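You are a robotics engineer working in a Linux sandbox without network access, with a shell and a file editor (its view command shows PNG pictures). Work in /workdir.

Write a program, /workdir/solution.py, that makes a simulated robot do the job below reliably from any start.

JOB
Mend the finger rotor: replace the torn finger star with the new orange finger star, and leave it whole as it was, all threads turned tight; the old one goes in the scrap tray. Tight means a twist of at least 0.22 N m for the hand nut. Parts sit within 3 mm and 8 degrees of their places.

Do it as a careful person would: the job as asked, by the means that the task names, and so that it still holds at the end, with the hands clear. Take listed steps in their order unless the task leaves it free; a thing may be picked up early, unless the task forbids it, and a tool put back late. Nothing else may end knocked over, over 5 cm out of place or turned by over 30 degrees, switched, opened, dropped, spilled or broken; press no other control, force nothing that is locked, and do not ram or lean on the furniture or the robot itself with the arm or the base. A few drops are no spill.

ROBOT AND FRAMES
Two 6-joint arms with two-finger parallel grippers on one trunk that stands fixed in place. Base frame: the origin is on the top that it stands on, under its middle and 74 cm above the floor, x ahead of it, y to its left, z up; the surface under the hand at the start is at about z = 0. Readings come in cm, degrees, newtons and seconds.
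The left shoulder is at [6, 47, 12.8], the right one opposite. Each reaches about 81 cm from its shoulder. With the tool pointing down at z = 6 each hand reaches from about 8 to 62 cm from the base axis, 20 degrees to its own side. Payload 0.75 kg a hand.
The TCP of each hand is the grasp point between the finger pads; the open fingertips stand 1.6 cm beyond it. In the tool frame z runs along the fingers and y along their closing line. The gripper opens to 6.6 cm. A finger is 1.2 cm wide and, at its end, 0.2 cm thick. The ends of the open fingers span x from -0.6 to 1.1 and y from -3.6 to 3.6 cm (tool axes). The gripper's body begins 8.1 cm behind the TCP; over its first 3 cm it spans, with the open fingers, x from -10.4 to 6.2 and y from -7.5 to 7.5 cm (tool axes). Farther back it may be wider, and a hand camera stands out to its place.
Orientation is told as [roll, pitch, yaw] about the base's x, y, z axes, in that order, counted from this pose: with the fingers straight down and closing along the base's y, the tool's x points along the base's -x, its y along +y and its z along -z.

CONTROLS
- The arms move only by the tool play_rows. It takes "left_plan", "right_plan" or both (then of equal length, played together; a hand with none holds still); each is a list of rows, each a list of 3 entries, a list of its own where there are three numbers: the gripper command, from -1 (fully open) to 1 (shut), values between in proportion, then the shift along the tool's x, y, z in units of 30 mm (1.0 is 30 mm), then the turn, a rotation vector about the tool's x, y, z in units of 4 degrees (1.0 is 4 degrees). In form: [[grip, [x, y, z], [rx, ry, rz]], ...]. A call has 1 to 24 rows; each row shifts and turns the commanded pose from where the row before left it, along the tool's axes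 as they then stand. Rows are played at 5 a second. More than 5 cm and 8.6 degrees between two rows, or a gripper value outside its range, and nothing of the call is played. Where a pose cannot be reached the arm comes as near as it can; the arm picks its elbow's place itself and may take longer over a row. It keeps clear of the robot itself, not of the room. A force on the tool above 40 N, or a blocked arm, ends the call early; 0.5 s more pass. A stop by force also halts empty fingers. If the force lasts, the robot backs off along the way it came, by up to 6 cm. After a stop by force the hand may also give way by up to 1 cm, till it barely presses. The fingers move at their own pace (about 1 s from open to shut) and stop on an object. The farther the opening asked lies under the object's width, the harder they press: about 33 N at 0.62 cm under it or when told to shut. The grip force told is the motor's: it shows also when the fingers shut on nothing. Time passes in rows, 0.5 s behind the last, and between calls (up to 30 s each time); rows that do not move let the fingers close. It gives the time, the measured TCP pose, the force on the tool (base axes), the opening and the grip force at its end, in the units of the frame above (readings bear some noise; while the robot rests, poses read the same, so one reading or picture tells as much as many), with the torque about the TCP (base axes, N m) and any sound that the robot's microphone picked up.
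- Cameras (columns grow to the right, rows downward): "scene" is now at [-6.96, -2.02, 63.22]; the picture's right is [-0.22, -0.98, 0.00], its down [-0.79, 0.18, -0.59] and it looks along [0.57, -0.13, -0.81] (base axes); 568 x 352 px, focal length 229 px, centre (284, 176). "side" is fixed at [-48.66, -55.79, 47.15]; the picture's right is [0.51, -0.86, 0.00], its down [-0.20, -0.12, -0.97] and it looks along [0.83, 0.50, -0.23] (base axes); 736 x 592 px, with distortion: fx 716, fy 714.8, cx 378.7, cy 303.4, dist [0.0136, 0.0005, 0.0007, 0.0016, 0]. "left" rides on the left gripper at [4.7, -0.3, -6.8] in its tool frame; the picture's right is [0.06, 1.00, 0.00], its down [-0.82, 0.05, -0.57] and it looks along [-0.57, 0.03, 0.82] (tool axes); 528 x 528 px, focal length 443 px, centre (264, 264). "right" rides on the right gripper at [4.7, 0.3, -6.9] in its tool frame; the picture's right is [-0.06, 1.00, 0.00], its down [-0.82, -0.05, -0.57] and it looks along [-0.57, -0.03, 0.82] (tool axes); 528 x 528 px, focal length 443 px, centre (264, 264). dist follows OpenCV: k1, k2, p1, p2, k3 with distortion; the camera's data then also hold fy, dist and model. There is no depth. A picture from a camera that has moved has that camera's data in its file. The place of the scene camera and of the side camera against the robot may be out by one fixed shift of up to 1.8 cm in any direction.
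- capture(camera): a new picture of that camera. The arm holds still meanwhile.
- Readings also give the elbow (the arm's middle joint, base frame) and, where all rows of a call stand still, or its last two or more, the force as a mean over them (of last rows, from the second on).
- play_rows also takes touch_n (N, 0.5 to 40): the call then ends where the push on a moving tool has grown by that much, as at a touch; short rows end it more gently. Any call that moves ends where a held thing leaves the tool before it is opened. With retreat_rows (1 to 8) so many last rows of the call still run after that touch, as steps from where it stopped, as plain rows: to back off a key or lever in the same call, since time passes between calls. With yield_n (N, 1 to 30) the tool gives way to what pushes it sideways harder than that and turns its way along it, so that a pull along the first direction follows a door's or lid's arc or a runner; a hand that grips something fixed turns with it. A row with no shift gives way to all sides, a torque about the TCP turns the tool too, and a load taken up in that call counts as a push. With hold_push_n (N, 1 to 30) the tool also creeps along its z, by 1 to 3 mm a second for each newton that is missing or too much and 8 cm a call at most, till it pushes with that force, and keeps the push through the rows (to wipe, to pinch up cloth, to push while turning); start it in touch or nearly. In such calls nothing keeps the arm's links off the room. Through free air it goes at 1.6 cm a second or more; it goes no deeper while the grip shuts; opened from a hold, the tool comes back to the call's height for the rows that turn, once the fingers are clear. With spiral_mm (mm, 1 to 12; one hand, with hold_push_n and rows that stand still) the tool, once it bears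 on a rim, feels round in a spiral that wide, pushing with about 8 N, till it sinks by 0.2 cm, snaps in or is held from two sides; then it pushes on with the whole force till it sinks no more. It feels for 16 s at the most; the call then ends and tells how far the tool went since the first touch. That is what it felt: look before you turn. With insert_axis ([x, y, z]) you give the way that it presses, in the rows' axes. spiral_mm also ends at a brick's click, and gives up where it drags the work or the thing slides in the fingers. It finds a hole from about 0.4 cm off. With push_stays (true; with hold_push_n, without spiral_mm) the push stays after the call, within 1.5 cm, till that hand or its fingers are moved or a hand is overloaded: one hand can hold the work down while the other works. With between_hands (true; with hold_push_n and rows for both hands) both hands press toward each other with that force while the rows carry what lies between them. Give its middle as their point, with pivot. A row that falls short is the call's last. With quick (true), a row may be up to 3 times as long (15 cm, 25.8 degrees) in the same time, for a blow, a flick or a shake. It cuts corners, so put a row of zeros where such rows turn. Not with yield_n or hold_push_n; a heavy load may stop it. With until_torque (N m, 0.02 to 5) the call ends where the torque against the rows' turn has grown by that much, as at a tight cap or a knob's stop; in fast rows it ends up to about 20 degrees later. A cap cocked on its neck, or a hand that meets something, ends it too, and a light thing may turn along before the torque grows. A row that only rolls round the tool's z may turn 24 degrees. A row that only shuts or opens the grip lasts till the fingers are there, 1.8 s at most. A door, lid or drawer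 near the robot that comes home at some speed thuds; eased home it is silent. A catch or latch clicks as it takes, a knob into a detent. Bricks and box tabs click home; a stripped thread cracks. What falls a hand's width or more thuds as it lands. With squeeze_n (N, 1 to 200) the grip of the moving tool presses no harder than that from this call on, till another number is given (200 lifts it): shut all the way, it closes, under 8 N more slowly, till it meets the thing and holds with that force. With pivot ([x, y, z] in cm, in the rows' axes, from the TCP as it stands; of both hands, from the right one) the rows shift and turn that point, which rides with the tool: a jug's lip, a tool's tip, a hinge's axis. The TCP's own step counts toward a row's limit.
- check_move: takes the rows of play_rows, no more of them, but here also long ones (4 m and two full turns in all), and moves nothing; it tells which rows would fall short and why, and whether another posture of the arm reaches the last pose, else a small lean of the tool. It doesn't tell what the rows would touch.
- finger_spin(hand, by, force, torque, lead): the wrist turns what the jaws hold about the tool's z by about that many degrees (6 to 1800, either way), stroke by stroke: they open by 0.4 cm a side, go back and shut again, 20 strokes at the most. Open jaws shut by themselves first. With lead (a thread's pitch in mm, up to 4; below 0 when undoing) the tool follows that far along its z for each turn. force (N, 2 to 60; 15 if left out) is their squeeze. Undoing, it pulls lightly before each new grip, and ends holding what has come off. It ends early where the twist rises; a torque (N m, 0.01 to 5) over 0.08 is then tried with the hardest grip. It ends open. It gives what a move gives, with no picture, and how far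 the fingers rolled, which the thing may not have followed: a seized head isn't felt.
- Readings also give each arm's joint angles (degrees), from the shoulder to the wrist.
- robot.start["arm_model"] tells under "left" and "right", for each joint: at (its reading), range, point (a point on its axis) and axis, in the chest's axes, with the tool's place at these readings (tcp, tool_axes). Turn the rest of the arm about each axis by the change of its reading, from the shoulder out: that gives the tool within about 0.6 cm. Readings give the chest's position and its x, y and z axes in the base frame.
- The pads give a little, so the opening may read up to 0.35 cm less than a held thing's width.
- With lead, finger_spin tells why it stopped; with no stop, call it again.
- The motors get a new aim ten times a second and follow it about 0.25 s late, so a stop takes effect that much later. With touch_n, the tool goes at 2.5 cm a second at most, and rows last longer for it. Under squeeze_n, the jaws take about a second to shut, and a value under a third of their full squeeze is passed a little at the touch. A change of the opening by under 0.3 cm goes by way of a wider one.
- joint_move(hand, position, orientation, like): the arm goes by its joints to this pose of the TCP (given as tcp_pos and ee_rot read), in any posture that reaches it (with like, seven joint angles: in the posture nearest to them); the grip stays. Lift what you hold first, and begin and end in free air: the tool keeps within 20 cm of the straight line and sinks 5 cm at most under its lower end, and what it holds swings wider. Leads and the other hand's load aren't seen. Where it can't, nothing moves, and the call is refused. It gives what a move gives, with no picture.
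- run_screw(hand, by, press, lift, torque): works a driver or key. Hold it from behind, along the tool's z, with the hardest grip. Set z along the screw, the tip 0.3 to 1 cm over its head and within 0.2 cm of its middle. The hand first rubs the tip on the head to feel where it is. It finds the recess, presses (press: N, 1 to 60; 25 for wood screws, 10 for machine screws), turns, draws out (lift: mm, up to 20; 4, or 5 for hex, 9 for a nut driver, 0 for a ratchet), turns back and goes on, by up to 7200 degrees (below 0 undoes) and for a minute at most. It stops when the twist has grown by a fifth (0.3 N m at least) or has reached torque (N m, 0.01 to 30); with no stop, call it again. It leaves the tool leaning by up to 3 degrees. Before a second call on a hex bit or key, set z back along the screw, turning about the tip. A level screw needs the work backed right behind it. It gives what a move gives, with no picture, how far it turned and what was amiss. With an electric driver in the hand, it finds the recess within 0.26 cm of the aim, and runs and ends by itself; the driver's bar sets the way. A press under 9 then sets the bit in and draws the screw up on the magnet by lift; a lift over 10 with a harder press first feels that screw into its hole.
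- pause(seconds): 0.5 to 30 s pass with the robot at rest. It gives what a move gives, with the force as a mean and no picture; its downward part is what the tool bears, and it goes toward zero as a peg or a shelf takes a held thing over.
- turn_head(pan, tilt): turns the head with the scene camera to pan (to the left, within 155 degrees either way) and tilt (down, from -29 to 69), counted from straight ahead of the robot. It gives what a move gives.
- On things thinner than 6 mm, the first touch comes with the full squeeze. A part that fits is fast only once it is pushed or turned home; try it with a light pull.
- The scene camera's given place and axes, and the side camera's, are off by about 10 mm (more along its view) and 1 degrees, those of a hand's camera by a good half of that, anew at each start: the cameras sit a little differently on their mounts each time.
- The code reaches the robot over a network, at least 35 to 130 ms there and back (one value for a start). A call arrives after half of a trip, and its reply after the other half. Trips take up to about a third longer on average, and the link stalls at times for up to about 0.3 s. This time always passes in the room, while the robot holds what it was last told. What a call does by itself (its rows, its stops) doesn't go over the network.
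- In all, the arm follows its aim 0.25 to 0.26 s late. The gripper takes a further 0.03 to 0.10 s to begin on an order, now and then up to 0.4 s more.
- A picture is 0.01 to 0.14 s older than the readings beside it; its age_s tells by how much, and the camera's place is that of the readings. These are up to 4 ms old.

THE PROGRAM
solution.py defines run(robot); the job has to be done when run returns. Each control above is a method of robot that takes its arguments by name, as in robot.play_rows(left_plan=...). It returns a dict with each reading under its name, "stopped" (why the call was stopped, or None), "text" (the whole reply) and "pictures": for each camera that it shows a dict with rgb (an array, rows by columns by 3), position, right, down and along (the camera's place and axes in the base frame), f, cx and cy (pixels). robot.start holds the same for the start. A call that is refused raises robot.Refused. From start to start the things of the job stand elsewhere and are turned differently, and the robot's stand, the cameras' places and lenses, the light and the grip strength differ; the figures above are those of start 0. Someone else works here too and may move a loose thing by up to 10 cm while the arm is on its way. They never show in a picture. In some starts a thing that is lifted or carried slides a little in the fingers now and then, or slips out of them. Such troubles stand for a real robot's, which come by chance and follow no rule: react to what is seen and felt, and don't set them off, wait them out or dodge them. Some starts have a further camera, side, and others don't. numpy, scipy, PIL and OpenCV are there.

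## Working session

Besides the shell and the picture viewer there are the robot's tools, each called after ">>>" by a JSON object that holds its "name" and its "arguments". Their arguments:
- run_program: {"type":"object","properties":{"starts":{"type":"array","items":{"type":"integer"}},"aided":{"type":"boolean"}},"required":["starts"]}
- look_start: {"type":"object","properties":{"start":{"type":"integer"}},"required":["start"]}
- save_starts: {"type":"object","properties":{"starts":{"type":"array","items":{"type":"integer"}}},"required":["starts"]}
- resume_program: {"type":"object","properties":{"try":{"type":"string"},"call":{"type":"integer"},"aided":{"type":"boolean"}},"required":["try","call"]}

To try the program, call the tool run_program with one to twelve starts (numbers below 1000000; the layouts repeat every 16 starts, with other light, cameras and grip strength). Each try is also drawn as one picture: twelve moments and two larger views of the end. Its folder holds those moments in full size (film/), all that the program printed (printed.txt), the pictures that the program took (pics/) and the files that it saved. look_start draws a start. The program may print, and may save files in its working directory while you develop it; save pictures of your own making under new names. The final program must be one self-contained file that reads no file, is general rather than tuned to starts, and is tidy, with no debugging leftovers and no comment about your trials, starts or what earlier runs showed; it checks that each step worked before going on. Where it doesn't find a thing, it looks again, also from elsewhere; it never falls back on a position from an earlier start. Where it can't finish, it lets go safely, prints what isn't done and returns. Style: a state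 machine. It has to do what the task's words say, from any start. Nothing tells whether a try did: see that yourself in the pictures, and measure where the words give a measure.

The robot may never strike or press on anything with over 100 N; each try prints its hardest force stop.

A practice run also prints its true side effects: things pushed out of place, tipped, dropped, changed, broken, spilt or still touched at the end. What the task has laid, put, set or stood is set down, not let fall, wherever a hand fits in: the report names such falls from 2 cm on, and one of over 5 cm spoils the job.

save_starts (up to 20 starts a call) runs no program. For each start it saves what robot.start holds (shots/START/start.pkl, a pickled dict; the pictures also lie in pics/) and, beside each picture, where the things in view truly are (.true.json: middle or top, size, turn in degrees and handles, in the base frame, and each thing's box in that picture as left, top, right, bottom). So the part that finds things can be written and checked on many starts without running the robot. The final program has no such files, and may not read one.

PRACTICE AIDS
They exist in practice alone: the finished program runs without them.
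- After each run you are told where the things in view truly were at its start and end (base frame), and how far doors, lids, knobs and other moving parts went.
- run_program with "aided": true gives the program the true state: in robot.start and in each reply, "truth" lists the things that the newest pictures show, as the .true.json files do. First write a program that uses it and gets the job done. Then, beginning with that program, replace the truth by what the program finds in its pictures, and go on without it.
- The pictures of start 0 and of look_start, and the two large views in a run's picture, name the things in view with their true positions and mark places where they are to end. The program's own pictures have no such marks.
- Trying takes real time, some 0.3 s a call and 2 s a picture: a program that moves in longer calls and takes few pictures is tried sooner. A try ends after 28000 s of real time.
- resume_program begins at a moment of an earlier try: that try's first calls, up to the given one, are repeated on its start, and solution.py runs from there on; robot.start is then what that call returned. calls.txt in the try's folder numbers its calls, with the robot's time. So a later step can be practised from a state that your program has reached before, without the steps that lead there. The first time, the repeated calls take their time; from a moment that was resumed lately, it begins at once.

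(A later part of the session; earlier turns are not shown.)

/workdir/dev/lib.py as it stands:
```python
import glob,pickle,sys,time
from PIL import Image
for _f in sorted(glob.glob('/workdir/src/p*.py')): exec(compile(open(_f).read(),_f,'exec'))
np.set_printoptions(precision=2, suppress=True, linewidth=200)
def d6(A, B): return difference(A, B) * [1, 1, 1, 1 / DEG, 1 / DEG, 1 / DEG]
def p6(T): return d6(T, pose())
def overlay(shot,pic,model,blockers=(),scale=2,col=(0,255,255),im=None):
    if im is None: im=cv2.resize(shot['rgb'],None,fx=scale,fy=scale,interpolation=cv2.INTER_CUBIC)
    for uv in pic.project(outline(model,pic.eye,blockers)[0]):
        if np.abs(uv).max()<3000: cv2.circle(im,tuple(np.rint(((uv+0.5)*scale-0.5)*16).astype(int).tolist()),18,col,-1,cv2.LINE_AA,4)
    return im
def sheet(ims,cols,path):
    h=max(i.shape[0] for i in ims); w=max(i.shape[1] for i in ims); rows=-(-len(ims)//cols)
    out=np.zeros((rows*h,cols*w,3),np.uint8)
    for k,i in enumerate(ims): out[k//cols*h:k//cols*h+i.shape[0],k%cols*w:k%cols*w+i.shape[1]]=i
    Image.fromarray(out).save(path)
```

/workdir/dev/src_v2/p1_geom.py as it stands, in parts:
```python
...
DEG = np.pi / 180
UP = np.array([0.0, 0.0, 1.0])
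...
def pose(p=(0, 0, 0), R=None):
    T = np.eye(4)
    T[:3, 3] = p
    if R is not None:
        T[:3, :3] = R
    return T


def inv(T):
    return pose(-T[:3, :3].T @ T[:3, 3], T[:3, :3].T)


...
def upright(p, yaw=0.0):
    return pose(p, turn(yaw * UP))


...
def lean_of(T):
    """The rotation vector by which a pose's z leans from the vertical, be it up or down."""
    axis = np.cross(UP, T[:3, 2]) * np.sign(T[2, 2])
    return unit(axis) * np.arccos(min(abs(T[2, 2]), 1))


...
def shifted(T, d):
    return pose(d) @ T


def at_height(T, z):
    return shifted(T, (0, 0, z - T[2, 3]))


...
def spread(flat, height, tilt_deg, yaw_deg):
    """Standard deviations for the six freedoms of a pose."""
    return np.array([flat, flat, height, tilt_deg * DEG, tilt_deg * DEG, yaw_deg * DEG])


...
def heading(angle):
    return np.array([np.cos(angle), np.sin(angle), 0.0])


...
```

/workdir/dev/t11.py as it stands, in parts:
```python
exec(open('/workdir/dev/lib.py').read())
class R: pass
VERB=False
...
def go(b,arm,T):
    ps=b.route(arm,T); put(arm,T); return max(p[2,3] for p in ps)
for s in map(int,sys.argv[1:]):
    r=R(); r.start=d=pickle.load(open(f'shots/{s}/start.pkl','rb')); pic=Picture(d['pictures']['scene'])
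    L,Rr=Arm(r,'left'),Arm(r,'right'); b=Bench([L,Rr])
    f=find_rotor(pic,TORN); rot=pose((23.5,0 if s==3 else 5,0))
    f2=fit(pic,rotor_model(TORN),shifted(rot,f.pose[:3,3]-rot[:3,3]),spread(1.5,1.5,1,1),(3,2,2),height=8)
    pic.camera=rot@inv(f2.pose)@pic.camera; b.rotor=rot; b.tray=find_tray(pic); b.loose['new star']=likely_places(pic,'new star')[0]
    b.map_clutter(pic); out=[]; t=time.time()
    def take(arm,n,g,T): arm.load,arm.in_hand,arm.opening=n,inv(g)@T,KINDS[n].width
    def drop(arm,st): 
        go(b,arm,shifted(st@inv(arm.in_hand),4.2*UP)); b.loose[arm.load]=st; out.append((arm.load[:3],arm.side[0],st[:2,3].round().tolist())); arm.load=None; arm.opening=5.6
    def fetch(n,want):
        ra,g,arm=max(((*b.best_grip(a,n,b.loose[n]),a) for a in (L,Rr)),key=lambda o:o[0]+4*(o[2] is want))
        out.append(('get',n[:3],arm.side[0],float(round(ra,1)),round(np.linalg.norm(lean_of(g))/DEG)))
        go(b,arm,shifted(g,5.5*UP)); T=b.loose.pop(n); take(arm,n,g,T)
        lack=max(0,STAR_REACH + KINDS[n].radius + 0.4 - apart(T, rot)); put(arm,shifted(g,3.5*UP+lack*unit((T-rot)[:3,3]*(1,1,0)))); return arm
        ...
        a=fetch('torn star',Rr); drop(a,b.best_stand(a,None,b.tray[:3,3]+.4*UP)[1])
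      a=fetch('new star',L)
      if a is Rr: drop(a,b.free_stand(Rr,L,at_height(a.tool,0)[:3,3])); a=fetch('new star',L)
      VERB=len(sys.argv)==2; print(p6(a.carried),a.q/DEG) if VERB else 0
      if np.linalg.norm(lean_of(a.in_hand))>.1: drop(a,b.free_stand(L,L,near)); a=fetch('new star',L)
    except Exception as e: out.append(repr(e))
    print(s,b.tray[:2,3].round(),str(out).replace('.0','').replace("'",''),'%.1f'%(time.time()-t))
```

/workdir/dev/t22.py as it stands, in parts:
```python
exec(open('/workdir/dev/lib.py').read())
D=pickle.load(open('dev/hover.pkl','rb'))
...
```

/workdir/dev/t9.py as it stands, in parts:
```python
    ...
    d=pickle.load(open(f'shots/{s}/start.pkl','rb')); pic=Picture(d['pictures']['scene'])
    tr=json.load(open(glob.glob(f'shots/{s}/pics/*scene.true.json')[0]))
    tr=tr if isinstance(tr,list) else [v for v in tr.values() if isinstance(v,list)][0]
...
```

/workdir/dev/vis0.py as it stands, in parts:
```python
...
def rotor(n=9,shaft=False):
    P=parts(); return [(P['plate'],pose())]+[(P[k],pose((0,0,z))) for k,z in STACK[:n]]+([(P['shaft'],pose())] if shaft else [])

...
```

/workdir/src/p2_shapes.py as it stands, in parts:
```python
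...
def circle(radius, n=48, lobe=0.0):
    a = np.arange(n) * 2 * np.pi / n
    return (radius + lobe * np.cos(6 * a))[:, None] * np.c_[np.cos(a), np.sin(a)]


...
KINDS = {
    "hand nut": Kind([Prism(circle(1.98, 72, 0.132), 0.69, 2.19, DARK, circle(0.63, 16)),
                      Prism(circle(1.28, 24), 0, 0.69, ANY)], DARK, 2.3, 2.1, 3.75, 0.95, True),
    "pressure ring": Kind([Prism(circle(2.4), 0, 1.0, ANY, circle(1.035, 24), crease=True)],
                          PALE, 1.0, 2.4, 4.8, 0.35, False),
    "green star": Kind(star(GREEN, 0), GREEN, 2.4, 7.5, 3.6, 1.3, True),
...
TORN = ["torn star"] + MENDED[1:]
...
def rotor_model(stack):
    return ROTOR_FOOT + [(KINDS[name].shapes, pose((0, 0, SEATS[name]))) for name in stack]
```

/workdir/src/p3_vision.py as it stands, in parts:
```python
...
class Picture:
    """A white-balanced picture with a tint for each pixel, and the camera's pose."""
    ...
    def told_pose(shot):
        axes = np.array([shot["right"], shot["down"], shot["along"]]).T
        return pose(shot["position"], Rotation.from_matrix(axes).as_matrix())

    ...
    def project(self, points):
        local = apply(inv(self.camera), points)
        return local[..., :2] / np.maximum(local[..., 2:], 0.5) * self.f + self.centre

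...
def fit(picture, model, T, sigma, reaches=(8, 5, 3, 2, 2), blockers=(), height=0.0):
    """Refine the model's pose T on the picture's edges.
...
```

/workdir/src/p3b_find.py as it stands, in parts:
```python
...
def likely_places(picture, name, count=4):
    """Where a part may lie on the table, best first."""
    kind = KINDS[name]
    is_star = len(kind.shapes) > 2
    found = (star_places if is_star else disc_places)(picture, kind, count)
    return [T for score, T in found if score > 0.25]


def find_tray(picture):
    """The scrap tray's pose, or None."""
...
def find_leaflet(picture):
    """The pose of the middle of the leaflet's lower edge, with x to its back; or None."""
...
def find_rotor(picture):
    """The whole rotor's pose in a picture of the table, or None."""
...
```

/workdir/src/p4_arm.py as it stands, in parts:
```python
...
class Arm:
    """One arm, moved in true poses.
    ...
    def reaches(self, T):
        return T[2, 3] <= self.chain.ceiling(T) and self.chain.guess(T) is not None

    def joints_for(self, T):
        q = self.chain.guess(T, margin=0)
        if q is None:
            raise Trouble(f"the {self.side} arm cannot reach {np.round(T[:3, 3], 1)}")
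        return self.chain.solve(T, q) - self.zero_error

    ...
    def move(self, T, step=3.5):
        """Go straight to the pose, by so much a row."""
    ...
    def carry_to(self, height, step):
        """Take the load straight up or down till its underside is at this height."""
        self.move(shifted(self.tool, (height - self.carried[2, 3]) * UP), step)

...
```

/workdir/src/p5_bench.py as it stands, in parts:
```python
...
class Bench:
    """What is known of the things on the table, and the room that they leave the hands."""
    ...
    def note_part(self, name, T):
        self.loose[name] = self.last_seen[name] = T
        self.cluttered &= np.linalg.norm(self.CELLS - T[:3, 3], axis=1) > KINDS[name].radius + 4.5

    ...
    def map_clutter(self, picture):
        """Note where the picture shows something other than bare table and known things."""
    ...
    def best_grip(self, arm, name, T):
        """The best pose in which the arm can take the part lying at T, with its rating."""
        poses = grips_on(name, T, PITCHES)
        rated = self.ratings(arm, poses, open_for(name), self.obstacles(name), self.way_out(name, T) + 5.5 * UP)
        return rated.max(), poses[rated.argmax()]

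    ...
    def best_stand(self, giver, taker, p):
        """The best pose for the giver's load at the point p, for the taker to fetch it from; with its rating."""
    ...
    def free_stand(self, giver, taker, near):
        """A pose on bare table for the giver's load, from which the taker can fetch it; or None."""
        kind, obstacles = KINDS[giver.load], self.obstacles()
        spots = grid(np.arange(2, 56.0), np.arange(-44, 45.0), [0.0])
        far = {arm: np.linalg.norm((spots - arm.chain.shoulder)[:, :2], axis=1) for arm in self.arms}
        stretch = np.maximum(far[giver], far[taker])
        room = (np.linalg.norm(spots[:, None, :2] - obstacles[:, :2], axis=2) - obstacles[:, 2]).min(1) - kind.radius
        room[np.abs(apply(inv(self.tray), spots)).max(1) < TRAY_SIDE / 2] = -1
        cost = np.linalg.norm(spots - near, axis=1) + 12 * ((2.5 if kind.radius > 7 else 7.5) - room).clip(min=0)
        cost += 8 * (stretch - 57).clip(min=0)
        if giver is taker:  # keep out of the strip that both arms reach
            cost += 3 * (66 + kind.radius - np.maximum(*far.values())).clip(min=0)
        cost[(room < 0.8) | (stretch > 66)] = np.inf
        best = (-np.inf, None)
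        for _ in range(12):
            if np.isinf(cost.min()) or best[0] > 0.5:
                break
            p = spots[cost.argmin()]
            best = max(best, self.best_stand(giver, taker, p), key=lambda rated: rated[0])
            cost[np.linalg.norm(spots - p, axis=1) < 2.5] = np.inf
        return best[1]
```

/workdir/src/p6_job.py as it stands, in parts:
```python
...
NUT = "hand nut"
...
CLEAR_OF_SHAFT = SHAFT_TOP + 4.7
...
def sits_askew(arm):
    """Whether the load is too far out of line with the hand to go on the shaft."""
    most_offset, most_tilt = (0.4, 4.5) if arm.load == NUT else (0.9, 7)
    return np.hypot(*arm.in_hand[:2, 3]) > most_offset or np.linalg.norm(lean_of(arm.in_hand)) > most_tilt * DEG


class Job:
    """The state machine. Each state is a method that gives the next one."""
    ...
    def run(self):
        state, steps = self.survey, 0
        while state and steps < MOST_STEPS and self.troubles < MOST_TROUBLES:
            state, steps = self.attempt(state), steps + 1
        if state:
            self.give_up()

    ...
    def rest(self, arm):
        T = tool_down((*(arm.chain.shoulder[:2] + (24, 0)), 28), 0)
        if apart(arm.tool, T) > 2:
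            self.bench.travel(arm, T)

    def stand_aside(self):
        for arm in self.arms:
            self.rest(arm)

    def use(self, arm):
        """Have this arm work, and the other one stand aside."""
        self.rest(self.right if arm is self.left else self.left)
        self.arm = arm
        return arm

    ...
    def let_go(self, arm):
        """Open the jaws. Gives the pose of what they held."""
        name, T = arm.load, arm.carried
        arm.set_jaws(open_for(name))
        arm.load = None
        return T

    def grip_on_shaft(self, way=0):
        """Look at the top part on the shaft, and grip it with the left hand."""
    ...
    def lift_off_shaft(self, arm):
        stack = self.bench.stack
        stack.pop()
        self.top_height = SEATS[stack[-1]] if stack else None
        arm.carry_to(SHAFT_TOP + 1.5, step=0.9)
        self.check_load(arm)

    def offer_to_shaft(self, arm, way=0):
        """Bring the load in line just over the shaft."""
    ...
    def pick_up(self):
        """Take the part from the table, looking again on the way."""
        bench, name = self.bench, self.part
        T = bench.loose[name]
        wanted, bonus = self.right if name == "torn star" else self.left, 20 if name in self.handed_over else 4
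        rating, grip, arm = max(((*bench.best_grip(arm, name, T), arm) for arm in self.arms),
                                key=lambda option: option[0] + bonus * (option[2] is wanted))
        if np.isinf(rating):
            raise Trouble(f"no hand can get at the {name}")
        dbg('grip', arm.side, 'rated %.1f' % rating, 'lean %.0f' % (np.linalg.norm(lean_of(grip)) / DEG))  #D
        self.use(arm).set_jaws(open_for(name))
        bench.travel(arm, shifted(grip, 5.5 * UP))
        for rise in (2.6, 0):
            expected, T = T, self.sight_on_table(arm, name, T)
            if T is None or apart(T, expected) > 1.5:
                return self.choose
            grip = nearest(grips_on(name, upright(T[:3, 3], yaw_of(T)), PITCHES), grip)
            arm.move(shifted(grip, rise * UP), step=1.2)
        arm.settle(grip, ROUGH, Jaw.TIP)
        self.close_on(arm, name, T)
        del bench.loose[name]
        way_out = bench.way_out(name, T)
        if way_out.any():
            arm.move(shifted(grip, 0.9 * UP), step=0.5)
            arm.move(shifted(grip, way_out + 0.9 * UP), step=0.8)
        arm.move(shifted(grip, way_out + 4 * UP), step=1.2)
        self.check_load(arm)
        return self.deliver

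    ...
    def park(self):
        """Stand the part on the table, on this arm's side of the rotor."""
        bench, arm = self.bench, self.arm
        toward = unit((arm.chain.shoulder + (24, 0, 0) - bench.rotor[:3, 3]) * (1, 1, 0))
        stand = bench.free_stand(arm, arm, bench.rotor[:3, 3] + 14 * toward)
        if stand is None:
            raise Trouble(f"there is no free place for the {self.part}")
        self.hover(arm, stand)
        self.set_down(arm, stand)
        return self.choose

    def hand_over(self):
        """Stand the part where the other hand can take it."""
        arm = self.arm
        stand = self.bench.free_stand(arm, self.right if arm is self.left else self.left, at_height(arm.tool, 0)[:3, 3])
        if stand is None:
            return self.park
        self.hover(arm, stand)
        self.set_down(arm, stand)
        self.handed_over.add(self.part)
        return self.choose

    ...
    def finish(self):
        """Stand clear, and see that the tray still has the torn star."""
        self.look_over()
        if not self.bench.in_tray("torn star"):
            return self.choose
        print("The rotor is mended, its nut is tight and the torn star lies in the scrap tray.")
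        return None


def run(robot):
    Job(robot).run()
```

```bash
cd /workdir; ls shots | tr '\n' ' '; python3 - <<'EOF'
s=open('dev/t11.py').read()
s=s.replace("pic=Picture(d['pictures']['scene'])","pic=Picture(d['pictures']['scene'],Picture.told_pose(d['pictures']['scene']))")
s=s.replace("f=find_rotor(pic,TORN)","f=find_rotor(pic)").replace("f.pose[:3,3]","f[:3,3]")
s=s.replace("b.loose['new star']=likely_places(pic,'new star')[0]\n    b.map_clutter(pic);","b.leaflet=find_leaflet(pic); b.map_clutter(pic); b.note_part('new star',likely_places(pic,'new star')[0])\n    pass;")
s=s.replace("class R: pass","import warnings; warnings.simplefilter('error')\nclass R: pass")
s=s.replace("except Exception as e: out.append(repr(e))","except Exception as e:\n      import traceback; out.append(traceback.format_exc()[-400:])")
s=s.replace("      a=fetch('new star',L)\n","      a=fetch('new star',L)\n")
s+="""
"""
s=s.replace("      if np.linalg.norm(lean_of(a.in_hand))>.1: drop(a,b.free_stand(L,L,near)); a=fetch('new star',L)\n","""      if sits_askew(a): drop(a,b.free_stand(L,L,near)); a=fetch('new star',L)
      go(b,L,shifted(rot@pose(21.3*UP)@inv(L.in_hand),0*UP)) if L.reaches(rot@pose(21.3*UP)@inv(L.in_hand)) else None; L.load=None; L.opening=5.6; b.stack.append('new star')
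      if st is None:
        a=fetch('torn star',Rr); drop(a,b.free_stand(L,Rr,at_height(a.tool,0)[:3,3])); a=fetch('torn star',Rr); drop(a,b.best_stand(a,None,b.tray[:3,3]+.4*UP)[1])
""")
open('dev/t11.py','w').write(s)
EOF
(python3 dev/t11.py 0 1 2 3 4 5 6 7 > /tmp/a.txt 2>&1 &  python3 dev/t11.py 8 9 10 11 12 13 14 15 > /tmp/b.txt 2>&1; wait); cat /tmp/a.txt /tmp/b.txt | cut -c1-700
```

```text
0 1 10 11 12 13 14 15 2 3 4 5 6 7 8 9 Exception ignored in: <_io.FileIO name='shots/0/start.pkl' mode='rb' closefd=True>
Traceback (most recent call last):
  File "/workdir/dev/t11.py", line 10, in <module>
    r=R(); r.start=d=pickle.load(open(f'shots/{s}/start.pkl','rb')); pic=Picture(d['pictures']['scene'],Picture.told_pose(d['pictures']['scene']))
ResourceWarning: unclosed file <_io.BufferedReader name='shots/0/start.pkl'>
Exception ignored in: <_io.FileIO name='shots/1/start.pkl' mode='rb' closefd=True>
Traceback (most recent call last):
  File "/workdir/dev/t11.py", line 10, in <module>
    r=R(); r.start=d=pickle.load(open(f'shots/{s}/start.pkl','rb')); pic=Picture(d['pictures']['scene'],Picture.told_pose(d['pictures']['scene']))
ResourceWarning: unclosed file <_io.BufferedReader name='shots/1/start.pkl'>
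Exception ignored in: <_io.FileIO name='shots/2/start.pkl' mode='rb' closefd=True>
Traceback (most recent call last):
  File "/workdir/dev/t11.py", line 10, in <module>
    r=R(); r.start=d=pickle.load(open(f'shots/{s}/start.pkl','rb')); pic=Picture(d['pictures']['scene'],Picture.told_pose(d['pictures']['scene']))
ResourceWarning: unclosed file <_io.BufferedReader name='shots/2/start.pkl'>
Exception ignored in: <_io.FileIO name='shots/3/start.pkl' mode='rb' closefd=True>
Traceback (most recent call last):
  File "/workdir/dev/t11.py", line 10, in <module>
    r=R(); r.start=d=pickle.load(open(f'shots/{s}/start.pkl','rb')); pic=Picture(d['pictures']['scene'],Picture.told_pose(d['pictures']['scene']))
ResourceWarning: unclosed file <_io.BufferedReader name='shots/3/start.pkl'>
Exception ignored in: <_io.FileIO name='shots/4/start.pkl' mode='rb' closefd=True>
Traceback (most recent call last):
  File "/workdir/dev/t11.py", line 10, in <module>
    r=R(); r.start=d=pickle.load(open(f'shots/{s}/start.pkl','rb')); pic=Picture(d['pictures']['scene'],Picture.told_pose(d['pictures']['scene']))
ResourceWarning: unclosed file <_io.BufferedReader name='shots/4/start.pkl'>
Exception ignored in: <_io.FileIO name='shots/5/start.pkl' mode='rb' closefd=True>
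Traceback (most recent call last):
  File "/workdir/dev/t11.py", line 10, in <module>
    r=R(); r.start=d=pickle.load(open(f'shots/{s}/start.pkl','rb')); pic=Picture(d['pictures']['scene'],Picture.told_pose(d['pictures']['scene']))
ResourceWarning: unclosed file <_io.BufferedReader name='shots/5/start.pkl'>
Exception ignored in: <_io.FileIO name='shots/6/start.pkl' mode='rb' closefd=True>
Traceback (most recent call last):
  File "/workdir/dev/t11.py", line 10, in <module>
    r=R(); r.start=d=pickle.load(open(f'shots/{s}/start.pkl','rb')); pic=Picture(d['pictures']['scene'],Picture.told_pose(d['pictures']['scene']))
ResourceWarning: unclosed file <_io.BufferedReader name='shots/6/start.pkl'>
Exception ignored in: <_io.FileIO name='shots/7/start.pkl' mode='rb' closefd=True>
Traceback (most recent call last):
  File "/workdir/dev/t11.py", line 10, in <module>
    r=R(); r.start=d=pickle.load(open(f'shots/{s}/start.pkl','rb')); pic=Picture(d['pictures']['scene'],Picture.told_pose(d['pictures']['scene']))
ResourceWarning: unclosed file <_io.BufferedReader name='shots/7/start.pkl'>
0 [ 30. -35.] [(han, l, [26, 22]), (pre, l, [14, 21]), (gre, l, [38, 20]), (spa, l, [26, 34]), (tor, l, [12, -10]), (get, tor, r, 2.6, 0), (tor, r, [30, -35]), (get, new, r, 2.7, 0), (new, r, [12, -10]), (get, new, l, 2.7, 0)] 4.6
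1 [ 29. -35.] [(han, l, [26, 22]), (pre, l, [14, 21]), (gre, l, [38, 20]), (spa, l, [26, 34]), (tor, l, [40, 5]), (get, tor, r, -1.4, 15), (tor, r, [29, -35]), (get, new, l, -1.5, 15), (new, l, [38, 37]), (get, new, l, 2.9, 0)] 9.2
2 [ 30. -35.] [(han, l, [26, 22]), (pre, l, [14, 21]), (gre, l, [38, 20]), (spa, l, [26, 34]), (tor, l, [3, 15]), (get, tor, l, 2, 0), ^^^^^^^^^^^^^^^^^^^^^^^^^^^^^^^^^^^^^^^^^^^\n  File "/workdir/dev/t11.py", line 8, in go\n    ps=b.route(arm,T); put(arm,T); return max(p[2,3] for p in ps)\n  File "/workdir/src/p5_bench.py", line 182, in route\n    rolled = (arm.chain.guess(goal, margin=0)[5] - arm.q[5]) * np.sign(arm.chain.axes[5, 2])\n              ~~~~~~~~~~~~~~~~~~~~~~~~~~~~~~~^^^\nTypeError: \NoneType\ object is not subscriptable\n] 3.5
3 [ 29. -40.] [(han, l, [27, 18]), (pre, l, [15, 21]), (gre, l, [39, 20]), (spa, l, [25, 30]), (tor, l, [10, 10]), (get, tor, r, 1.2, 0), (tor, r, [29, -40]), (get, new, r, -0.3, 15), (new, r, [44, 0]), (get, new, l, 0.3, 15), (new, l, [36, 40]), (get, new, l, 2.9, 0)] 11.8
4 [ 30. -35.] [(han, l, [26, 22]), (pre, l, [14, 21]), (gre, l, [38, 20]), (spa, l, [26, 34]), (tor, l, [39, 0]), (get, tor, r, 2.6, 0), (tor, r, [30, -35]), (get, new, l, -0, 15), (new, l, [38, 37]), (get, new, l, 3, 0)] 8.9
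5 [ 30. -35.] [(han, l, [26, 22]), (pre, l, [14, 21]), (gre, l, [38, 20]), (spa, l, [26, 34]), (tor, l, [40, 4]), (get, tor, r, -1.1, 15), (tor, r, [30, -35]), (get, new, l, -0.9, 15), (new, l, [38, 37]), (get, new, l, 2.8, 0)] 9.8
6 [ 29. -35.] [(han, l, [26, 22]), (pre, l, [14, 21]), (gre, l, [38, 20]), (spa, l, [26, 34]), (tor, l, [39, 2]), (get, tor, r, -0.6, 15), (tor, r, [29, -35]), (get, new, r, 2.8, 0), (new, r, [39, 0]), (get, new, l, 2.4, 0)] 5.3
7 [ 30. -35.] [(han, l, [26, 22]), (pre, l, [14, 21]), (gre, l, [38, 20]), (spa, l, [26, 34]), (tor, l, [12, -10]), (get, tor, r, 2.6, 0), (tor, r, [30, -35]), (get, new, r, 2.5, 0), (new, r, [12, -10]), (get, new, l, 2.5, 0)] 3.7
Exception ignored in: <_io.FileIO name='shots/8/start.pkl' mode='rb' closefd=True>
Traceback (most recent call last):
  File "/workdir/dev/t11.py", line 10, in <module>
    r=R(); r.start=d=pickle.load(open(f'shots/{s}/start.pkl','rb')); pic=Picture(d['pictures']['scene'],Picture.told_pose(d['pictures']['scene']))
ResourceWarning: unclosed file <_io.BufferedReader name='shots/8/start.pkl'>
Exception ignored in: <_io.FileIO name='shots/9/start.pkl' mode='rb' closefd=True>
Traceback (most recent call last):
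  File "/workdir/dev/t11.py", line 10, in <module>
    r=R(); r.start=d=pickle.load(open(f'shots/{s}/start.pkl','rb')); pic=Picture(d['pictures']['scene'],Picture.told_pose(d['pictures']['scene']))
ResourceWarning: unclosed file <_io.BufferedReader name='shots/9/start.pkl'>
Exception ignored in: <_io.FileIO name='shots/10/start.pkl' mode='rb' closefd=True>
Traceback (most recent call last):
  File "/workdir/dev/t11.py", line 10, in <module>
    r=R(); r.start=d=pickle.load(open(f'shots/{s}/start.pkl','rb')); pic=Picture(d['pictures']['scene'],Picture.told_pose(d['pictures']['scene']))
ResourceWarning: unclosed file <_io.BufferedReader name='shots/10/start.pkl'>
Exception ignored in: <_io.FileIO name='shots/11/start.pkl' mode='rb' closefd=True>
Traceback (most recent call last):
  File "/workdir/dev/t11.py", line 10, in <module>
    r=R(); r.start=d=pickle.load(open(f'shots/{s}/start.pkl','rb')); pic=Picture(d['pictures']['scene'],Picture.told_pose(d['pictures']['scene']))
ResourceWarning: unclosed file <_io.BufferedReader name='shots/11/start.pkl'>
Exception ignored in: <_io.FileIO name='shots/12/start.pkl' mode='rb' closefd=True>
Traceback (most recent call last):
  File "/workdir/dev/t11.py", line 10, in <module>
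    r=R(); r.start=d=pickle.load(open(f'shots/{s}/start.pkl','rb')); pic=Picture(d['pictures']['scene'],Picture.told_pose(d['pictures']['scene']))
ResourceWarning: unclosed file <_io.BufferedReader name='shots/12/start.pkl'>
Exception ignored in: <_io.FileIO name='shots/13/start.pkl' mode='rb' closefd=True>
Traceback (most recent call last):
  File "/workdir/dev/t11.py", line 10, in <module>
    r=R(); r.start=d=pickle.load(open(f'shots/{s}/start.pkl','rb')); pic=Picture(d['pictures']['scene'],Picture.told_pose(d['pictures']['scene']))
ResourceWarning: unclosed file <_io.BufferedReader name='shots/13/start.pkl'>
Exception ignored in: <_io.FileIO name='shots/14/start.pkl' mode='rb' closefd=True>
Traceback (most recent call last):
  File "/workdir/dev/t11.py", line 10, in <module>
    r=R(); r.start=d=pickle.load(open(f'shots/{s}/start.pkl','rb')); pic=Picture(d['pictures']['scene'],Picture.told_pose(d['pictures']['scene']))
ResourceWarning: unclosed file <_io.BufferedReader name='shots/14/start.pkl'>
Exception ignored in: <_io.FileIO name='shots/15/start.pkl' mode='rb' closefd=True>
Traceback (most recent call last):
  File "/workdir/dev/t11.py", line 10, in <module>
    r=R(); r.start=d=pickle.load(open(f'shots/{s}/start.pkl','rb')); pic=Picture(d['pictures']['scene'],Picture.told_pose(d['pictures']['scene']))
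ResourceWarning: unclosed file <_io.BufferedReader name='shots/15/start.pkl'>
8 [ 29. -35.] [(han, l, [26, 22]), (pre, l, [14, 21]), (gre, l, [38, 20]), (spa, l, [26, 34]), (tor, l, [3, 15]), (get, tor, l, 2, 0), ^^^^^^^^^^^^^^^^^^^^^^^^^^^^^^^^^^^^^^^^^^^\n  File "/workdir/dev/t11.py", line 8, in go\n    ps=b.route(arm,T); put(arm,T); return max(p[2,3] for p in ps)\n  File "/workdir/src/p5_bench.py", line 182, in route\n    rolled = (arm.chain.guess(goal, margin=0)[5] - arm.q[5]) * np.sign(arm.chain.axes[5, 2])\n              ~~~~~~~~~~~~~~~~~~~~~~~~~~~~~~~^^^\nTypeError: \NoneType\ object is not subscriptable\n] 3.6
9 [ 29. -35.] [(han, l, [26, 22]), (pre, l, [14, 21]), (gre, l, [38, 20]), (spa, l, [26, 34]), (tor, l, [12, -10]), (get, tor, r, 2.6, 0), (tor, r, [29, -35]), (get, new, r, 1.5, 0), (new, r, [12, -10]), (get, new, l, 2.5, 0)] 3.8
10 [ 30. -35.] [(han, l, [26, 22]), (pre, l, [14, 21]), (gre, l, [38, 20]), (spa, l, [26, 34]), (tor, l, [12, -10]), (get, tor, r, 2.6, 0), (tor, r, [30, -35]), (get, new, l, 1, 0)] 4.5
11 [ 29. -35.] [(han, l, [26, 22]), (pre, l, [14, 21]), (gre, l, [38, 20]), (spa, l, [26, 34]), (tor, l, [40, 2]), (get, tor, r, 0.2, 15), (tor, r, [29, -35]), (get, new, r, 2.8, 0), (new, r, [41, -5]), (get, new, l, 0.1, 15), (new, l, [38, 38]), (get, new, l, 3, 0)] 5.8
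12 [ 29. -35.] [(han, l, [26, 22]), (pre, l, [14, 21]), (gre, l, [38, 20]), (spa, l, [26, 34]), (tor, l, [12, -10]), (get, tor, r, 2.6, 0), (tor, r, [29, -35]), (get, new, l, -0.7, 15), (new, l, [37, 40]), (get, new, l, 3, 0)] 7.8
13 [ 29. -35.] [(han, l, [26, 22]), (pre, l, [14, 21]), (gre, l, [38, 20]), (spa, l, [26, 34]), (tor, l, [12, -10]), (get, tor, r, 2.5, 0), (tor, r, [29, -35]), (get, new, r, 2.9, 0), (new, r, [12, -10]), (get, new, l, 2.5, 0)] 4.2
14 [ 29. -35.] [(han, l, [26, 22]), (pre, l, [14, 21]), (gre, l, [38, 20]), (spa, l, [26, 34]), (tor, l, [41, 3]), (get, tor, r, 0, 15), (tor, r, [29, -35]), (get, new, l, 0.2, 15), (new, l, [38, 37]), (get, new, l, 3, 0)] 9.1
15 [ 29. -35.] [(han, l, [26, 22]), (pre, l, [14, 21]), (gre, l, [38, 20]), (spa, l, [26, 34]), (tor, l, [38, 38]), (get, new, r, 2.1, 0), (new, r, [39, 0]), (get, new, l, 2.3, 0), (get, tor, l, 2.8, 0), (tor, l, [39, 0]), (get, tor, r, 0.9, 0), (tor, r, [29, -35])] 9.8
```

```bash
cd /workdir; python3 - <<'EOF'
def sub(f,a,b):
    s=open(f).read(); assert s.count(a)==1,(f,a,s.count(a)); open(f,'w').write(s.replace(a,b))
sub('src/p5_bench.py','''        """A pose on bare table for the giver's load, from which the taker can fetch it; or None."""''','''        """A pose on bare table for the giver's load, from which the taker can fetch it; with its rating."""''')
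sub('src/p5_bench.py','''best[0] > 0.5:''','''best[0] > 1.5:''')
sub('src/p5_bench.py','''        return best[1]''','''        return best''')
sub('src/p6_job.py','''        stand = bench.free_stand(arm, arm, bench.rotor[:3, 3] + 14 * toward)
''','''        _, stand = bench.free_stand(arm, arm, bench.rotor[:3, 3] + 14 * toward)
''')
sub('src/p6_job.py','''        """Stand the part where the other hand can take it."""
        arm = self.arm
        stand = self.bench.free_stand(arm, self.right if arm is self.left else self.left, at_height(arm.tool, 0)[:3, 3])
        if stand is None:
            return self.park
''','''        """Stand the part where the other hand can take it. If the new star is in the way, that one goes first."""
        bench, arm = self.bench, self.arm
        between = (self.left.chain.shoulder + self.right.chain.shoulder) * (0.5, 0.5, 0)
        rating, stand = bench.free_stand(arm, self.other(arm), between)
        if stand is None or (rating < 1.5 and "new star" in bench.loose):
            return self.park
''')
sub('src/p6_job.py','''    def use(self, arm):
        """Have this arm work, and the other one stand aside."""
        self.rest(self.right if arm is self.left else self.left)
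''','''    def other(self, arm):
        return self.right if arm is self.left else self.left

    def use(self, arm):
        """Have this arm work, and the other one stand aside."""
        self.rest(self.other(arm))
''')
EOF
cat > dev/t11.py <<'EOF'
"""dry run of the planning: the real state machine with perfect arms and eyes"""
exec(open('/workdir/dev/lib.py').read())
import warnings; warnings.simplefilter('error',RuntimeWarning)
class R:
    class Refused(Exception): pass
def dbg(*a): pass
def tr(n): return ''
def put(arm,T): arm.q=arm.aim=arm.joints_for(T)
Arm.move=lambda s,T,step=0: put(s,T)
Arm.glide=lambda s,ps: [put(s,T) for T in ps[-1:]]
Arm.settle=lambda *a,**k: None
def _jaws(s,o): s.opening=o or KINDS[job.part].width
Arm.set_jaws=_jaws
Arm.touch_down=lambda s,h: s.carry_to(h,1)
class Dry(Job):
    def look_over(s): s.stand_aside()
    def overviews(s): yield pic
    def sight_on_table(s,arm,name,T): s.bench.note_part(name,T); return T
    def sight_on_shaft(s,arm,name,h): return s.bench.rotor@pose(h[0]*UP)
    def sight_rotor(s,*a): return s.bench.rotor
    def check_load(s,arm): s.needs_new_grip|=sits_askew(arm)
    def unscrew(s): s.lift_off_shaft(s.grip_on_shaft(way=1)); return s.deliver
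    def screw_on(s): s.offer_to_shaft(s.arm,-1); s.let_go(s.arm); s.arm.move(at_height(s.arm.tool,CLEAR_OF_SHAFT)); s.bench.stack.append(NUT); s.tight=True; return s.choose
    def set_down(s,arm,st):
        out.append('%s %s>%d,%d'%(arm.load[:3],arm.side[0],*st[:2,3].round())); Job.set_down(s,arm,st)
    def pick_up(s):
        if s.part in('new star','torn star'): out.append('get %s %s'%(s.part[:3],['%.1f'%s.bench.best_grip(a,s.part,s.bench.loose[s.part])[0] for a in s.arms]))
        return Job.pick_up(s)
    def survey(s): return s.choose
_print=print
for s in sys.argv[1:]:
    s,*mv=s.split(':'); s=int(s)
    r=R(); r.start=d=pickle.load(open(f'shots/{s}/start.pkl','rb')); pic=Picture(d['pictures']['scene'],Picture.told_pose(d['pictures']['scene']))
    job=Dry(r); b=job.bench
    f=find_rotor(pic); rot=pose((23.5,0 if s==3 else 5,0))
    f2=fit(pic,rotor_model(TORN),shifted(rot,f[:3,3]-rot[:3,3]),spread(1.5,1.5,1,1),(3,2,2),height=8)
    pic.camera=rot@inv(f2.pose)@pic.camera; b.rotor=rot; b.tray=find_tray(pic); b.leaflet=find_leaflet(pic); b.map_clutter(pic); b.note_part('new star',likely_places(pic,'new star')[0])
    if mv: b.note_part('new star',shifted(b.loose['new star'],(*map(float,mv),0)))
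    out=['new at %d,%d'%tuple(b.loose['new star'][:2,3].round())]; t=time.time()
    print=lambda *a: out.append(' '.join(map(str,a))[:60].replace('The rotor is mended, its nut is tight and the torn star lies','OK'))
    job.run()
    _print(s,' | '.join(o for o in out if o[:3] not in('han','pre','gre','spa')).replace("'",''),'%.1f'%(time.time()-t),flush=True)
EOF
(python3 dev/t11.py 0 1 2 3 4 5 6 7 > /tmp/a.txt 2>&1 &  python3 dev/t11.py 8 9 10 11 12 13 14 15 > /tmp/b.txt 2>&1; wait); cat /tmp/a.txt /tmp/b.txt | cut -c1-400
```

```text
0 new at 33,-9 | tor l>12,-10 | get tor [2.8, 2.4] | tor r>30,-35 | get new [-3.1, 2.7] | new r>12,-10 | get new [2.7, 2.6] | OK 5.6
1 new at 23,-9 | tor l>38,37 | get new [-1.5, 2.0] | new l>52,12 | get new [0.3, -inf] | new l>53,28 | get new [3.0, -inf] | get tor [3.0, -inf] | tor l>12,-10 | get tor [2.6, 1.8] | tor r>29,-35 | OK 15.9
2 new at 23,-14 | tor l>38,37 | get new [-inf, 2.9] | new r>12,-10 | get new [2.5, 2.9] | get tor [2.8, -inf] | tor l>12,-10 | get tor [2.6, 1.8] | tor r>30,-35 | OK 7.2
3 new at 35,-7 | tor l>10,10 | get tor [1.6, 1.3] | tor r>29,-40 | get new [-inf, -0.2] | new r>41,0 | get new [0.2, 0.3] | new l>35,37 | get new [2.9, -inf] | OK 12.3
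4 new at 16,-12 | tor l>39,0 | get tor [2.6, 2.8] | tor r>30,-35 | get new [0.2, 2.9] | new l>41,37 | get new [3.0, -inf] | OK 10.8
5 new at 21,-10 | tor l>38,37 | get new [-1.1, 1.4] | new l>53,28 | get new [2.8, -inf] | get tor [3.0, -inf] | tor l>12,-10 | get tor [2.6, 1.8] | tor r>30,-35 | OK 12.4
6 new at 37,-12 | tor l>38,37 | get new [-inf, 2.8] | new r>39,0 | get new [2.5, 2.6] | get tor [3.0, -inf] | tor l>40,3 | get tor [2.1, -0.8] | tor r>29,-35 | OK 10.2
7 new at 31,-9 | tor l>12,-10 | get tor [2.8, 2.4] | tor r>30,-35 | get new [-8.5, 2.5] | new r>12,-10 | get new [2.5, 2.9] | OK 5.8
8 new at 23,-10 | tor l>38,37 | get new [-4.0, 2.0] | new r>12,-10 | get new [2.7, 2.6] | get tor [3.0, -inf] | tor l>12,-10 | get tor [2.6, 1.8] | tor r>29,-35 | OK 9.2
9 new at 34,-7 | tor l>12,-10 | get tor [2.8, 2.4] | tor r>29,-35 | get new [-4.8, 1.6] | new r>12,-10 | get new [2.5, 2.9] | OK 7.6
10 new at 37,1 | tor l>12,-10 | get tor [2.8, 2.4] | tor r>30,-35 | get new [1.1, -0.3] | OK 5.2
11 new at 34,-14 | tor l>38,38 | get new [-inf, 3.0] | new r>38,-6 | get new [0.2, 2.9] | new l>2,24 | get new [3.0, -inf] | get tor [3.0, -inf] | tor l>41,3 | get tor [2.3, -0.2] | tor r>29,-35 | OK 12.4
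12 new at 36,-8 | tor l>12,-10 | get tor [2.8, 2.4] | tor r>29,-35 | get new [-0.7, 2.6] | new l>38,37 | get new [2.9, -inf] | OK 9.0
13 new at 32,-15 | tor l>12,-10 | get tor [2.8, 2.4] | tor r>29,-35 | get new [-inf, 2.9] | new r>12,-10 | get new [2.5, 2.9] | OK 8.8
14 new at 17,-13 | tor l>38,37 | get new [0.2, 3.0] | new l>55,24 | get new [3.0, -inf] | get tor [3.0, -inf] | tor l>12,-10 | get tor [2.6, 1.8] | tor r>29,-35 | OK 12.6
15 new at 36,-3 | tor l>38,37 | get new [-6.1, 2.2] | new r>39,0 | get new [2.3, 2.6] | get tor [3.0, -inf] | tor l>40,3 | get tor [2.1, -0.8] | tor r>29,-35 | OK 12.3
```

```bash
cd /workdir; sed -i 's/20 if name in self.handed_over else 4/20 if name in self.handed_over else 2/' src/p6_job.py; cat > dev/t23.py <<'EOF'
exec(open('/workdir/dev/lib.py').read())
class R: pass
ims=[]
for s in (6,11,15,3):
    r=R(); r.start=d=pickle.load(open(f'shots/{s}/start.pkl','rb')); pic=Picture(d['pictures']['scene'],Picture.told_pose(d['pictures']['scene']))
    b=Bench([Arm(r,'left'),Arm(r,'right')])
    f=find_rotor(pic); rot=pose((23.5,0 if s==3 else 5,0))
    f2=fit(pic,rotor_model(TORN),shifted(rot,f[:3,3]-rot[:3,3]),spread(1.5,1.5,1,1),(3,2,2),height=8)
    pic.camera=rot@inv(f2.pose)@pic.camera; b.rotor=rot; b.tray=find_tray(pic); b.leaflet=find_leaflet(pic); b.map_clutter(pic); b.note_part('new star',likely_places(pic,'new star')[0])
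    im=cv2.resize(d['pictures']['scene']['rgb'],None,fx=1.4,fy=1.4)
    for uv in pic.project(b.CELLS[b.cluttered]): cv2.circle(im,tuple(int(c*1.4) for c in uv),1,(255,0,255),-1)
    cv2.circle(im,tuple(int(c*1.4) for c in pic.project([12,-10,0])),3,(0,255,255),-1)
    ims.append(im)
sheet(ims,2,'v/b.png')
EOF
python3 dev/t23.py
```

```text
(no output)
```

View /workdir/v/b.png

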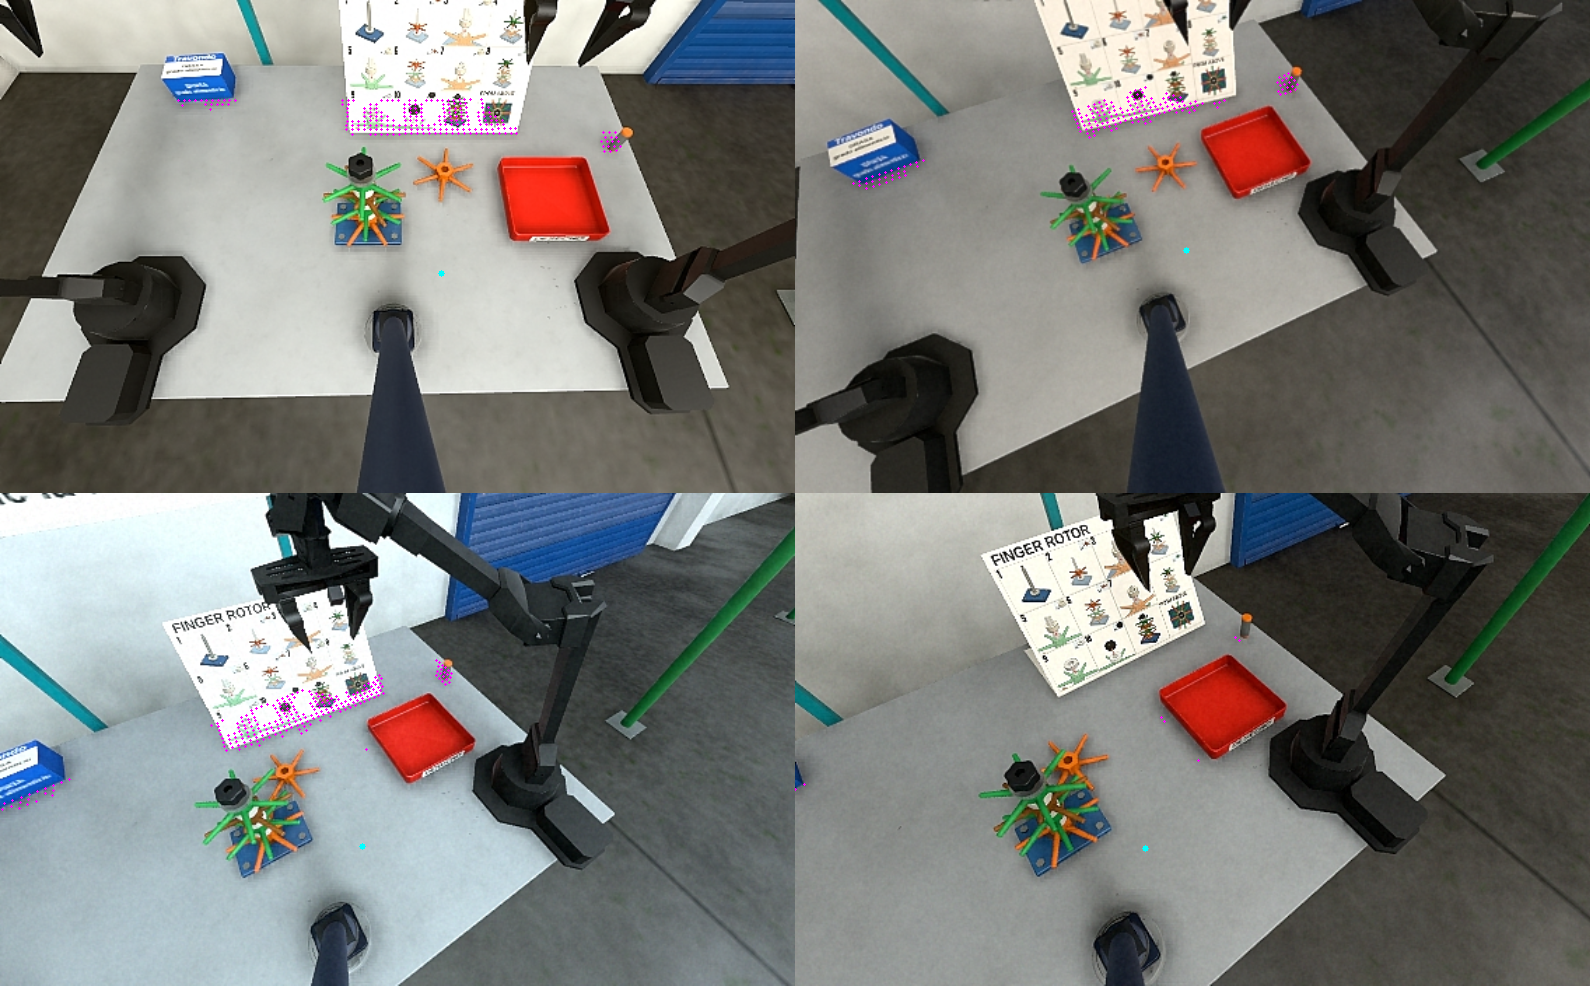

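```bash
cd /workdir; cat > dev/t24.py <<'EOF'
exec(open('/workdir/dev/lib.py').read())
import json
_m=matches
def matches(*a,**k):
    r=_m(*a,**k); global sc,vw; sc=r[0][0]; vw=a[0]; return r
ims=[]
for s in range(16):
    d=pickle.load(open(f'shots/{s}/start.pkl','rb')); pic=Picture(d['pictures']['scene'],Picture.told_pose(d['pictures']['scene']))
    L=find_leaflet(pic); tj=json.load(open(glob.glob(f'shots/{s}/pics/*scene.true.json')[0]))
    tl=[x for x in (tj if isinstance(tj,list) else tj['things']) if x['name']=='leaflet'][0]; yaw=(tl['yaw']+90)*DEG
    true=upright(np.r_[tl['centre'][:2],0]-9.65*heading(yaw),yaw)
    print(s,'%.2f'%sc,None if L is None else p6(L)[[0,1,5]],p6(true)[[0,1,5]],d['head pan, tilt'])
    ims.append(np.repeat((vw[::-1,::-1]*255).astype(np.uint8)[:,:,None],3,2)[::2,::2])
sheet(ims,4,'v/b.png')
EOF
python3 dev/t24.py
```

```text
0 0.86 [ 49.4 -27.8  -9. ] [ 50.64 -28.76  -8.  ] [-12.6, 53.9]
1 0.84 [ 47.6 -25.6   9. ] [ 45.76 -25.31  12.  ] [-9.1, 58.1]
2 0.90 [ 46.6 -22.8   0. ] [ 43.15 -22.57   1.  ] [-28.6, 57.2]
3 0.90 [ 53.6 -34.2   0. ] [ 53.45 -33.37   1.  ] [-35.9, 55.4]
4 0.83 [ 46.4 -20.4 -12. ] [ 45.43 -19.16 -11.  ] [-7.9, 62.6]
5 0.85 [ 53.2 -25.8  15. ] [ 47.48 -25.2   15.  ] [-9.7, 52.9]
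6 0.83 [-7.4 22.6  0. ] [ 49.35 -10.8    0.  ] [-1.5, 64.2]
7 0.88 [ 48. -30.   0.] [ 44.95 -28.9    0.  ] [-16.7, 53.4]
8 0.84 [ 48.2 -16.    0. ] [ 44.66 -14.04   2.  ] [-7.0, 53.1]
9 0.87 [ 47.8 -24.   -6. ] [ 47.67 -22.33  -4.  ] [-24.0, 54.1]
10 0.88 [ 52.2 -31.2   0. ] [ 51.36 -30.84   2.  ] [-21.7, 55.6]
11 0.89 [-10.  -22.2   0. ] [ 51.02 -19.42  -7.  ] [-23.7, 68.8]
12 0.86 [ 46.4 -23.   -3. ] [ 45.45 -22.13  -1.  ] [-21.2, 52.7]Traceback (most recent call last):
  File "/workdir/dev/t24.py", line 10, in <module>
    tl=[x for x in (tj if isinstance(tj,list) else tj['things']) if x['name']=='leaflet'][0]; yaw=(tl['yaw']+90)*DEG
       ~~~~~~~~~~~~~~~~~~~~~~~~~~~~~~~~~~~~~~~~~~~~~~~~~~~~~~~~~~~~~~~~~~~~~~~~~~~~~~~~~~^^^
IndexError: list index out of range
```

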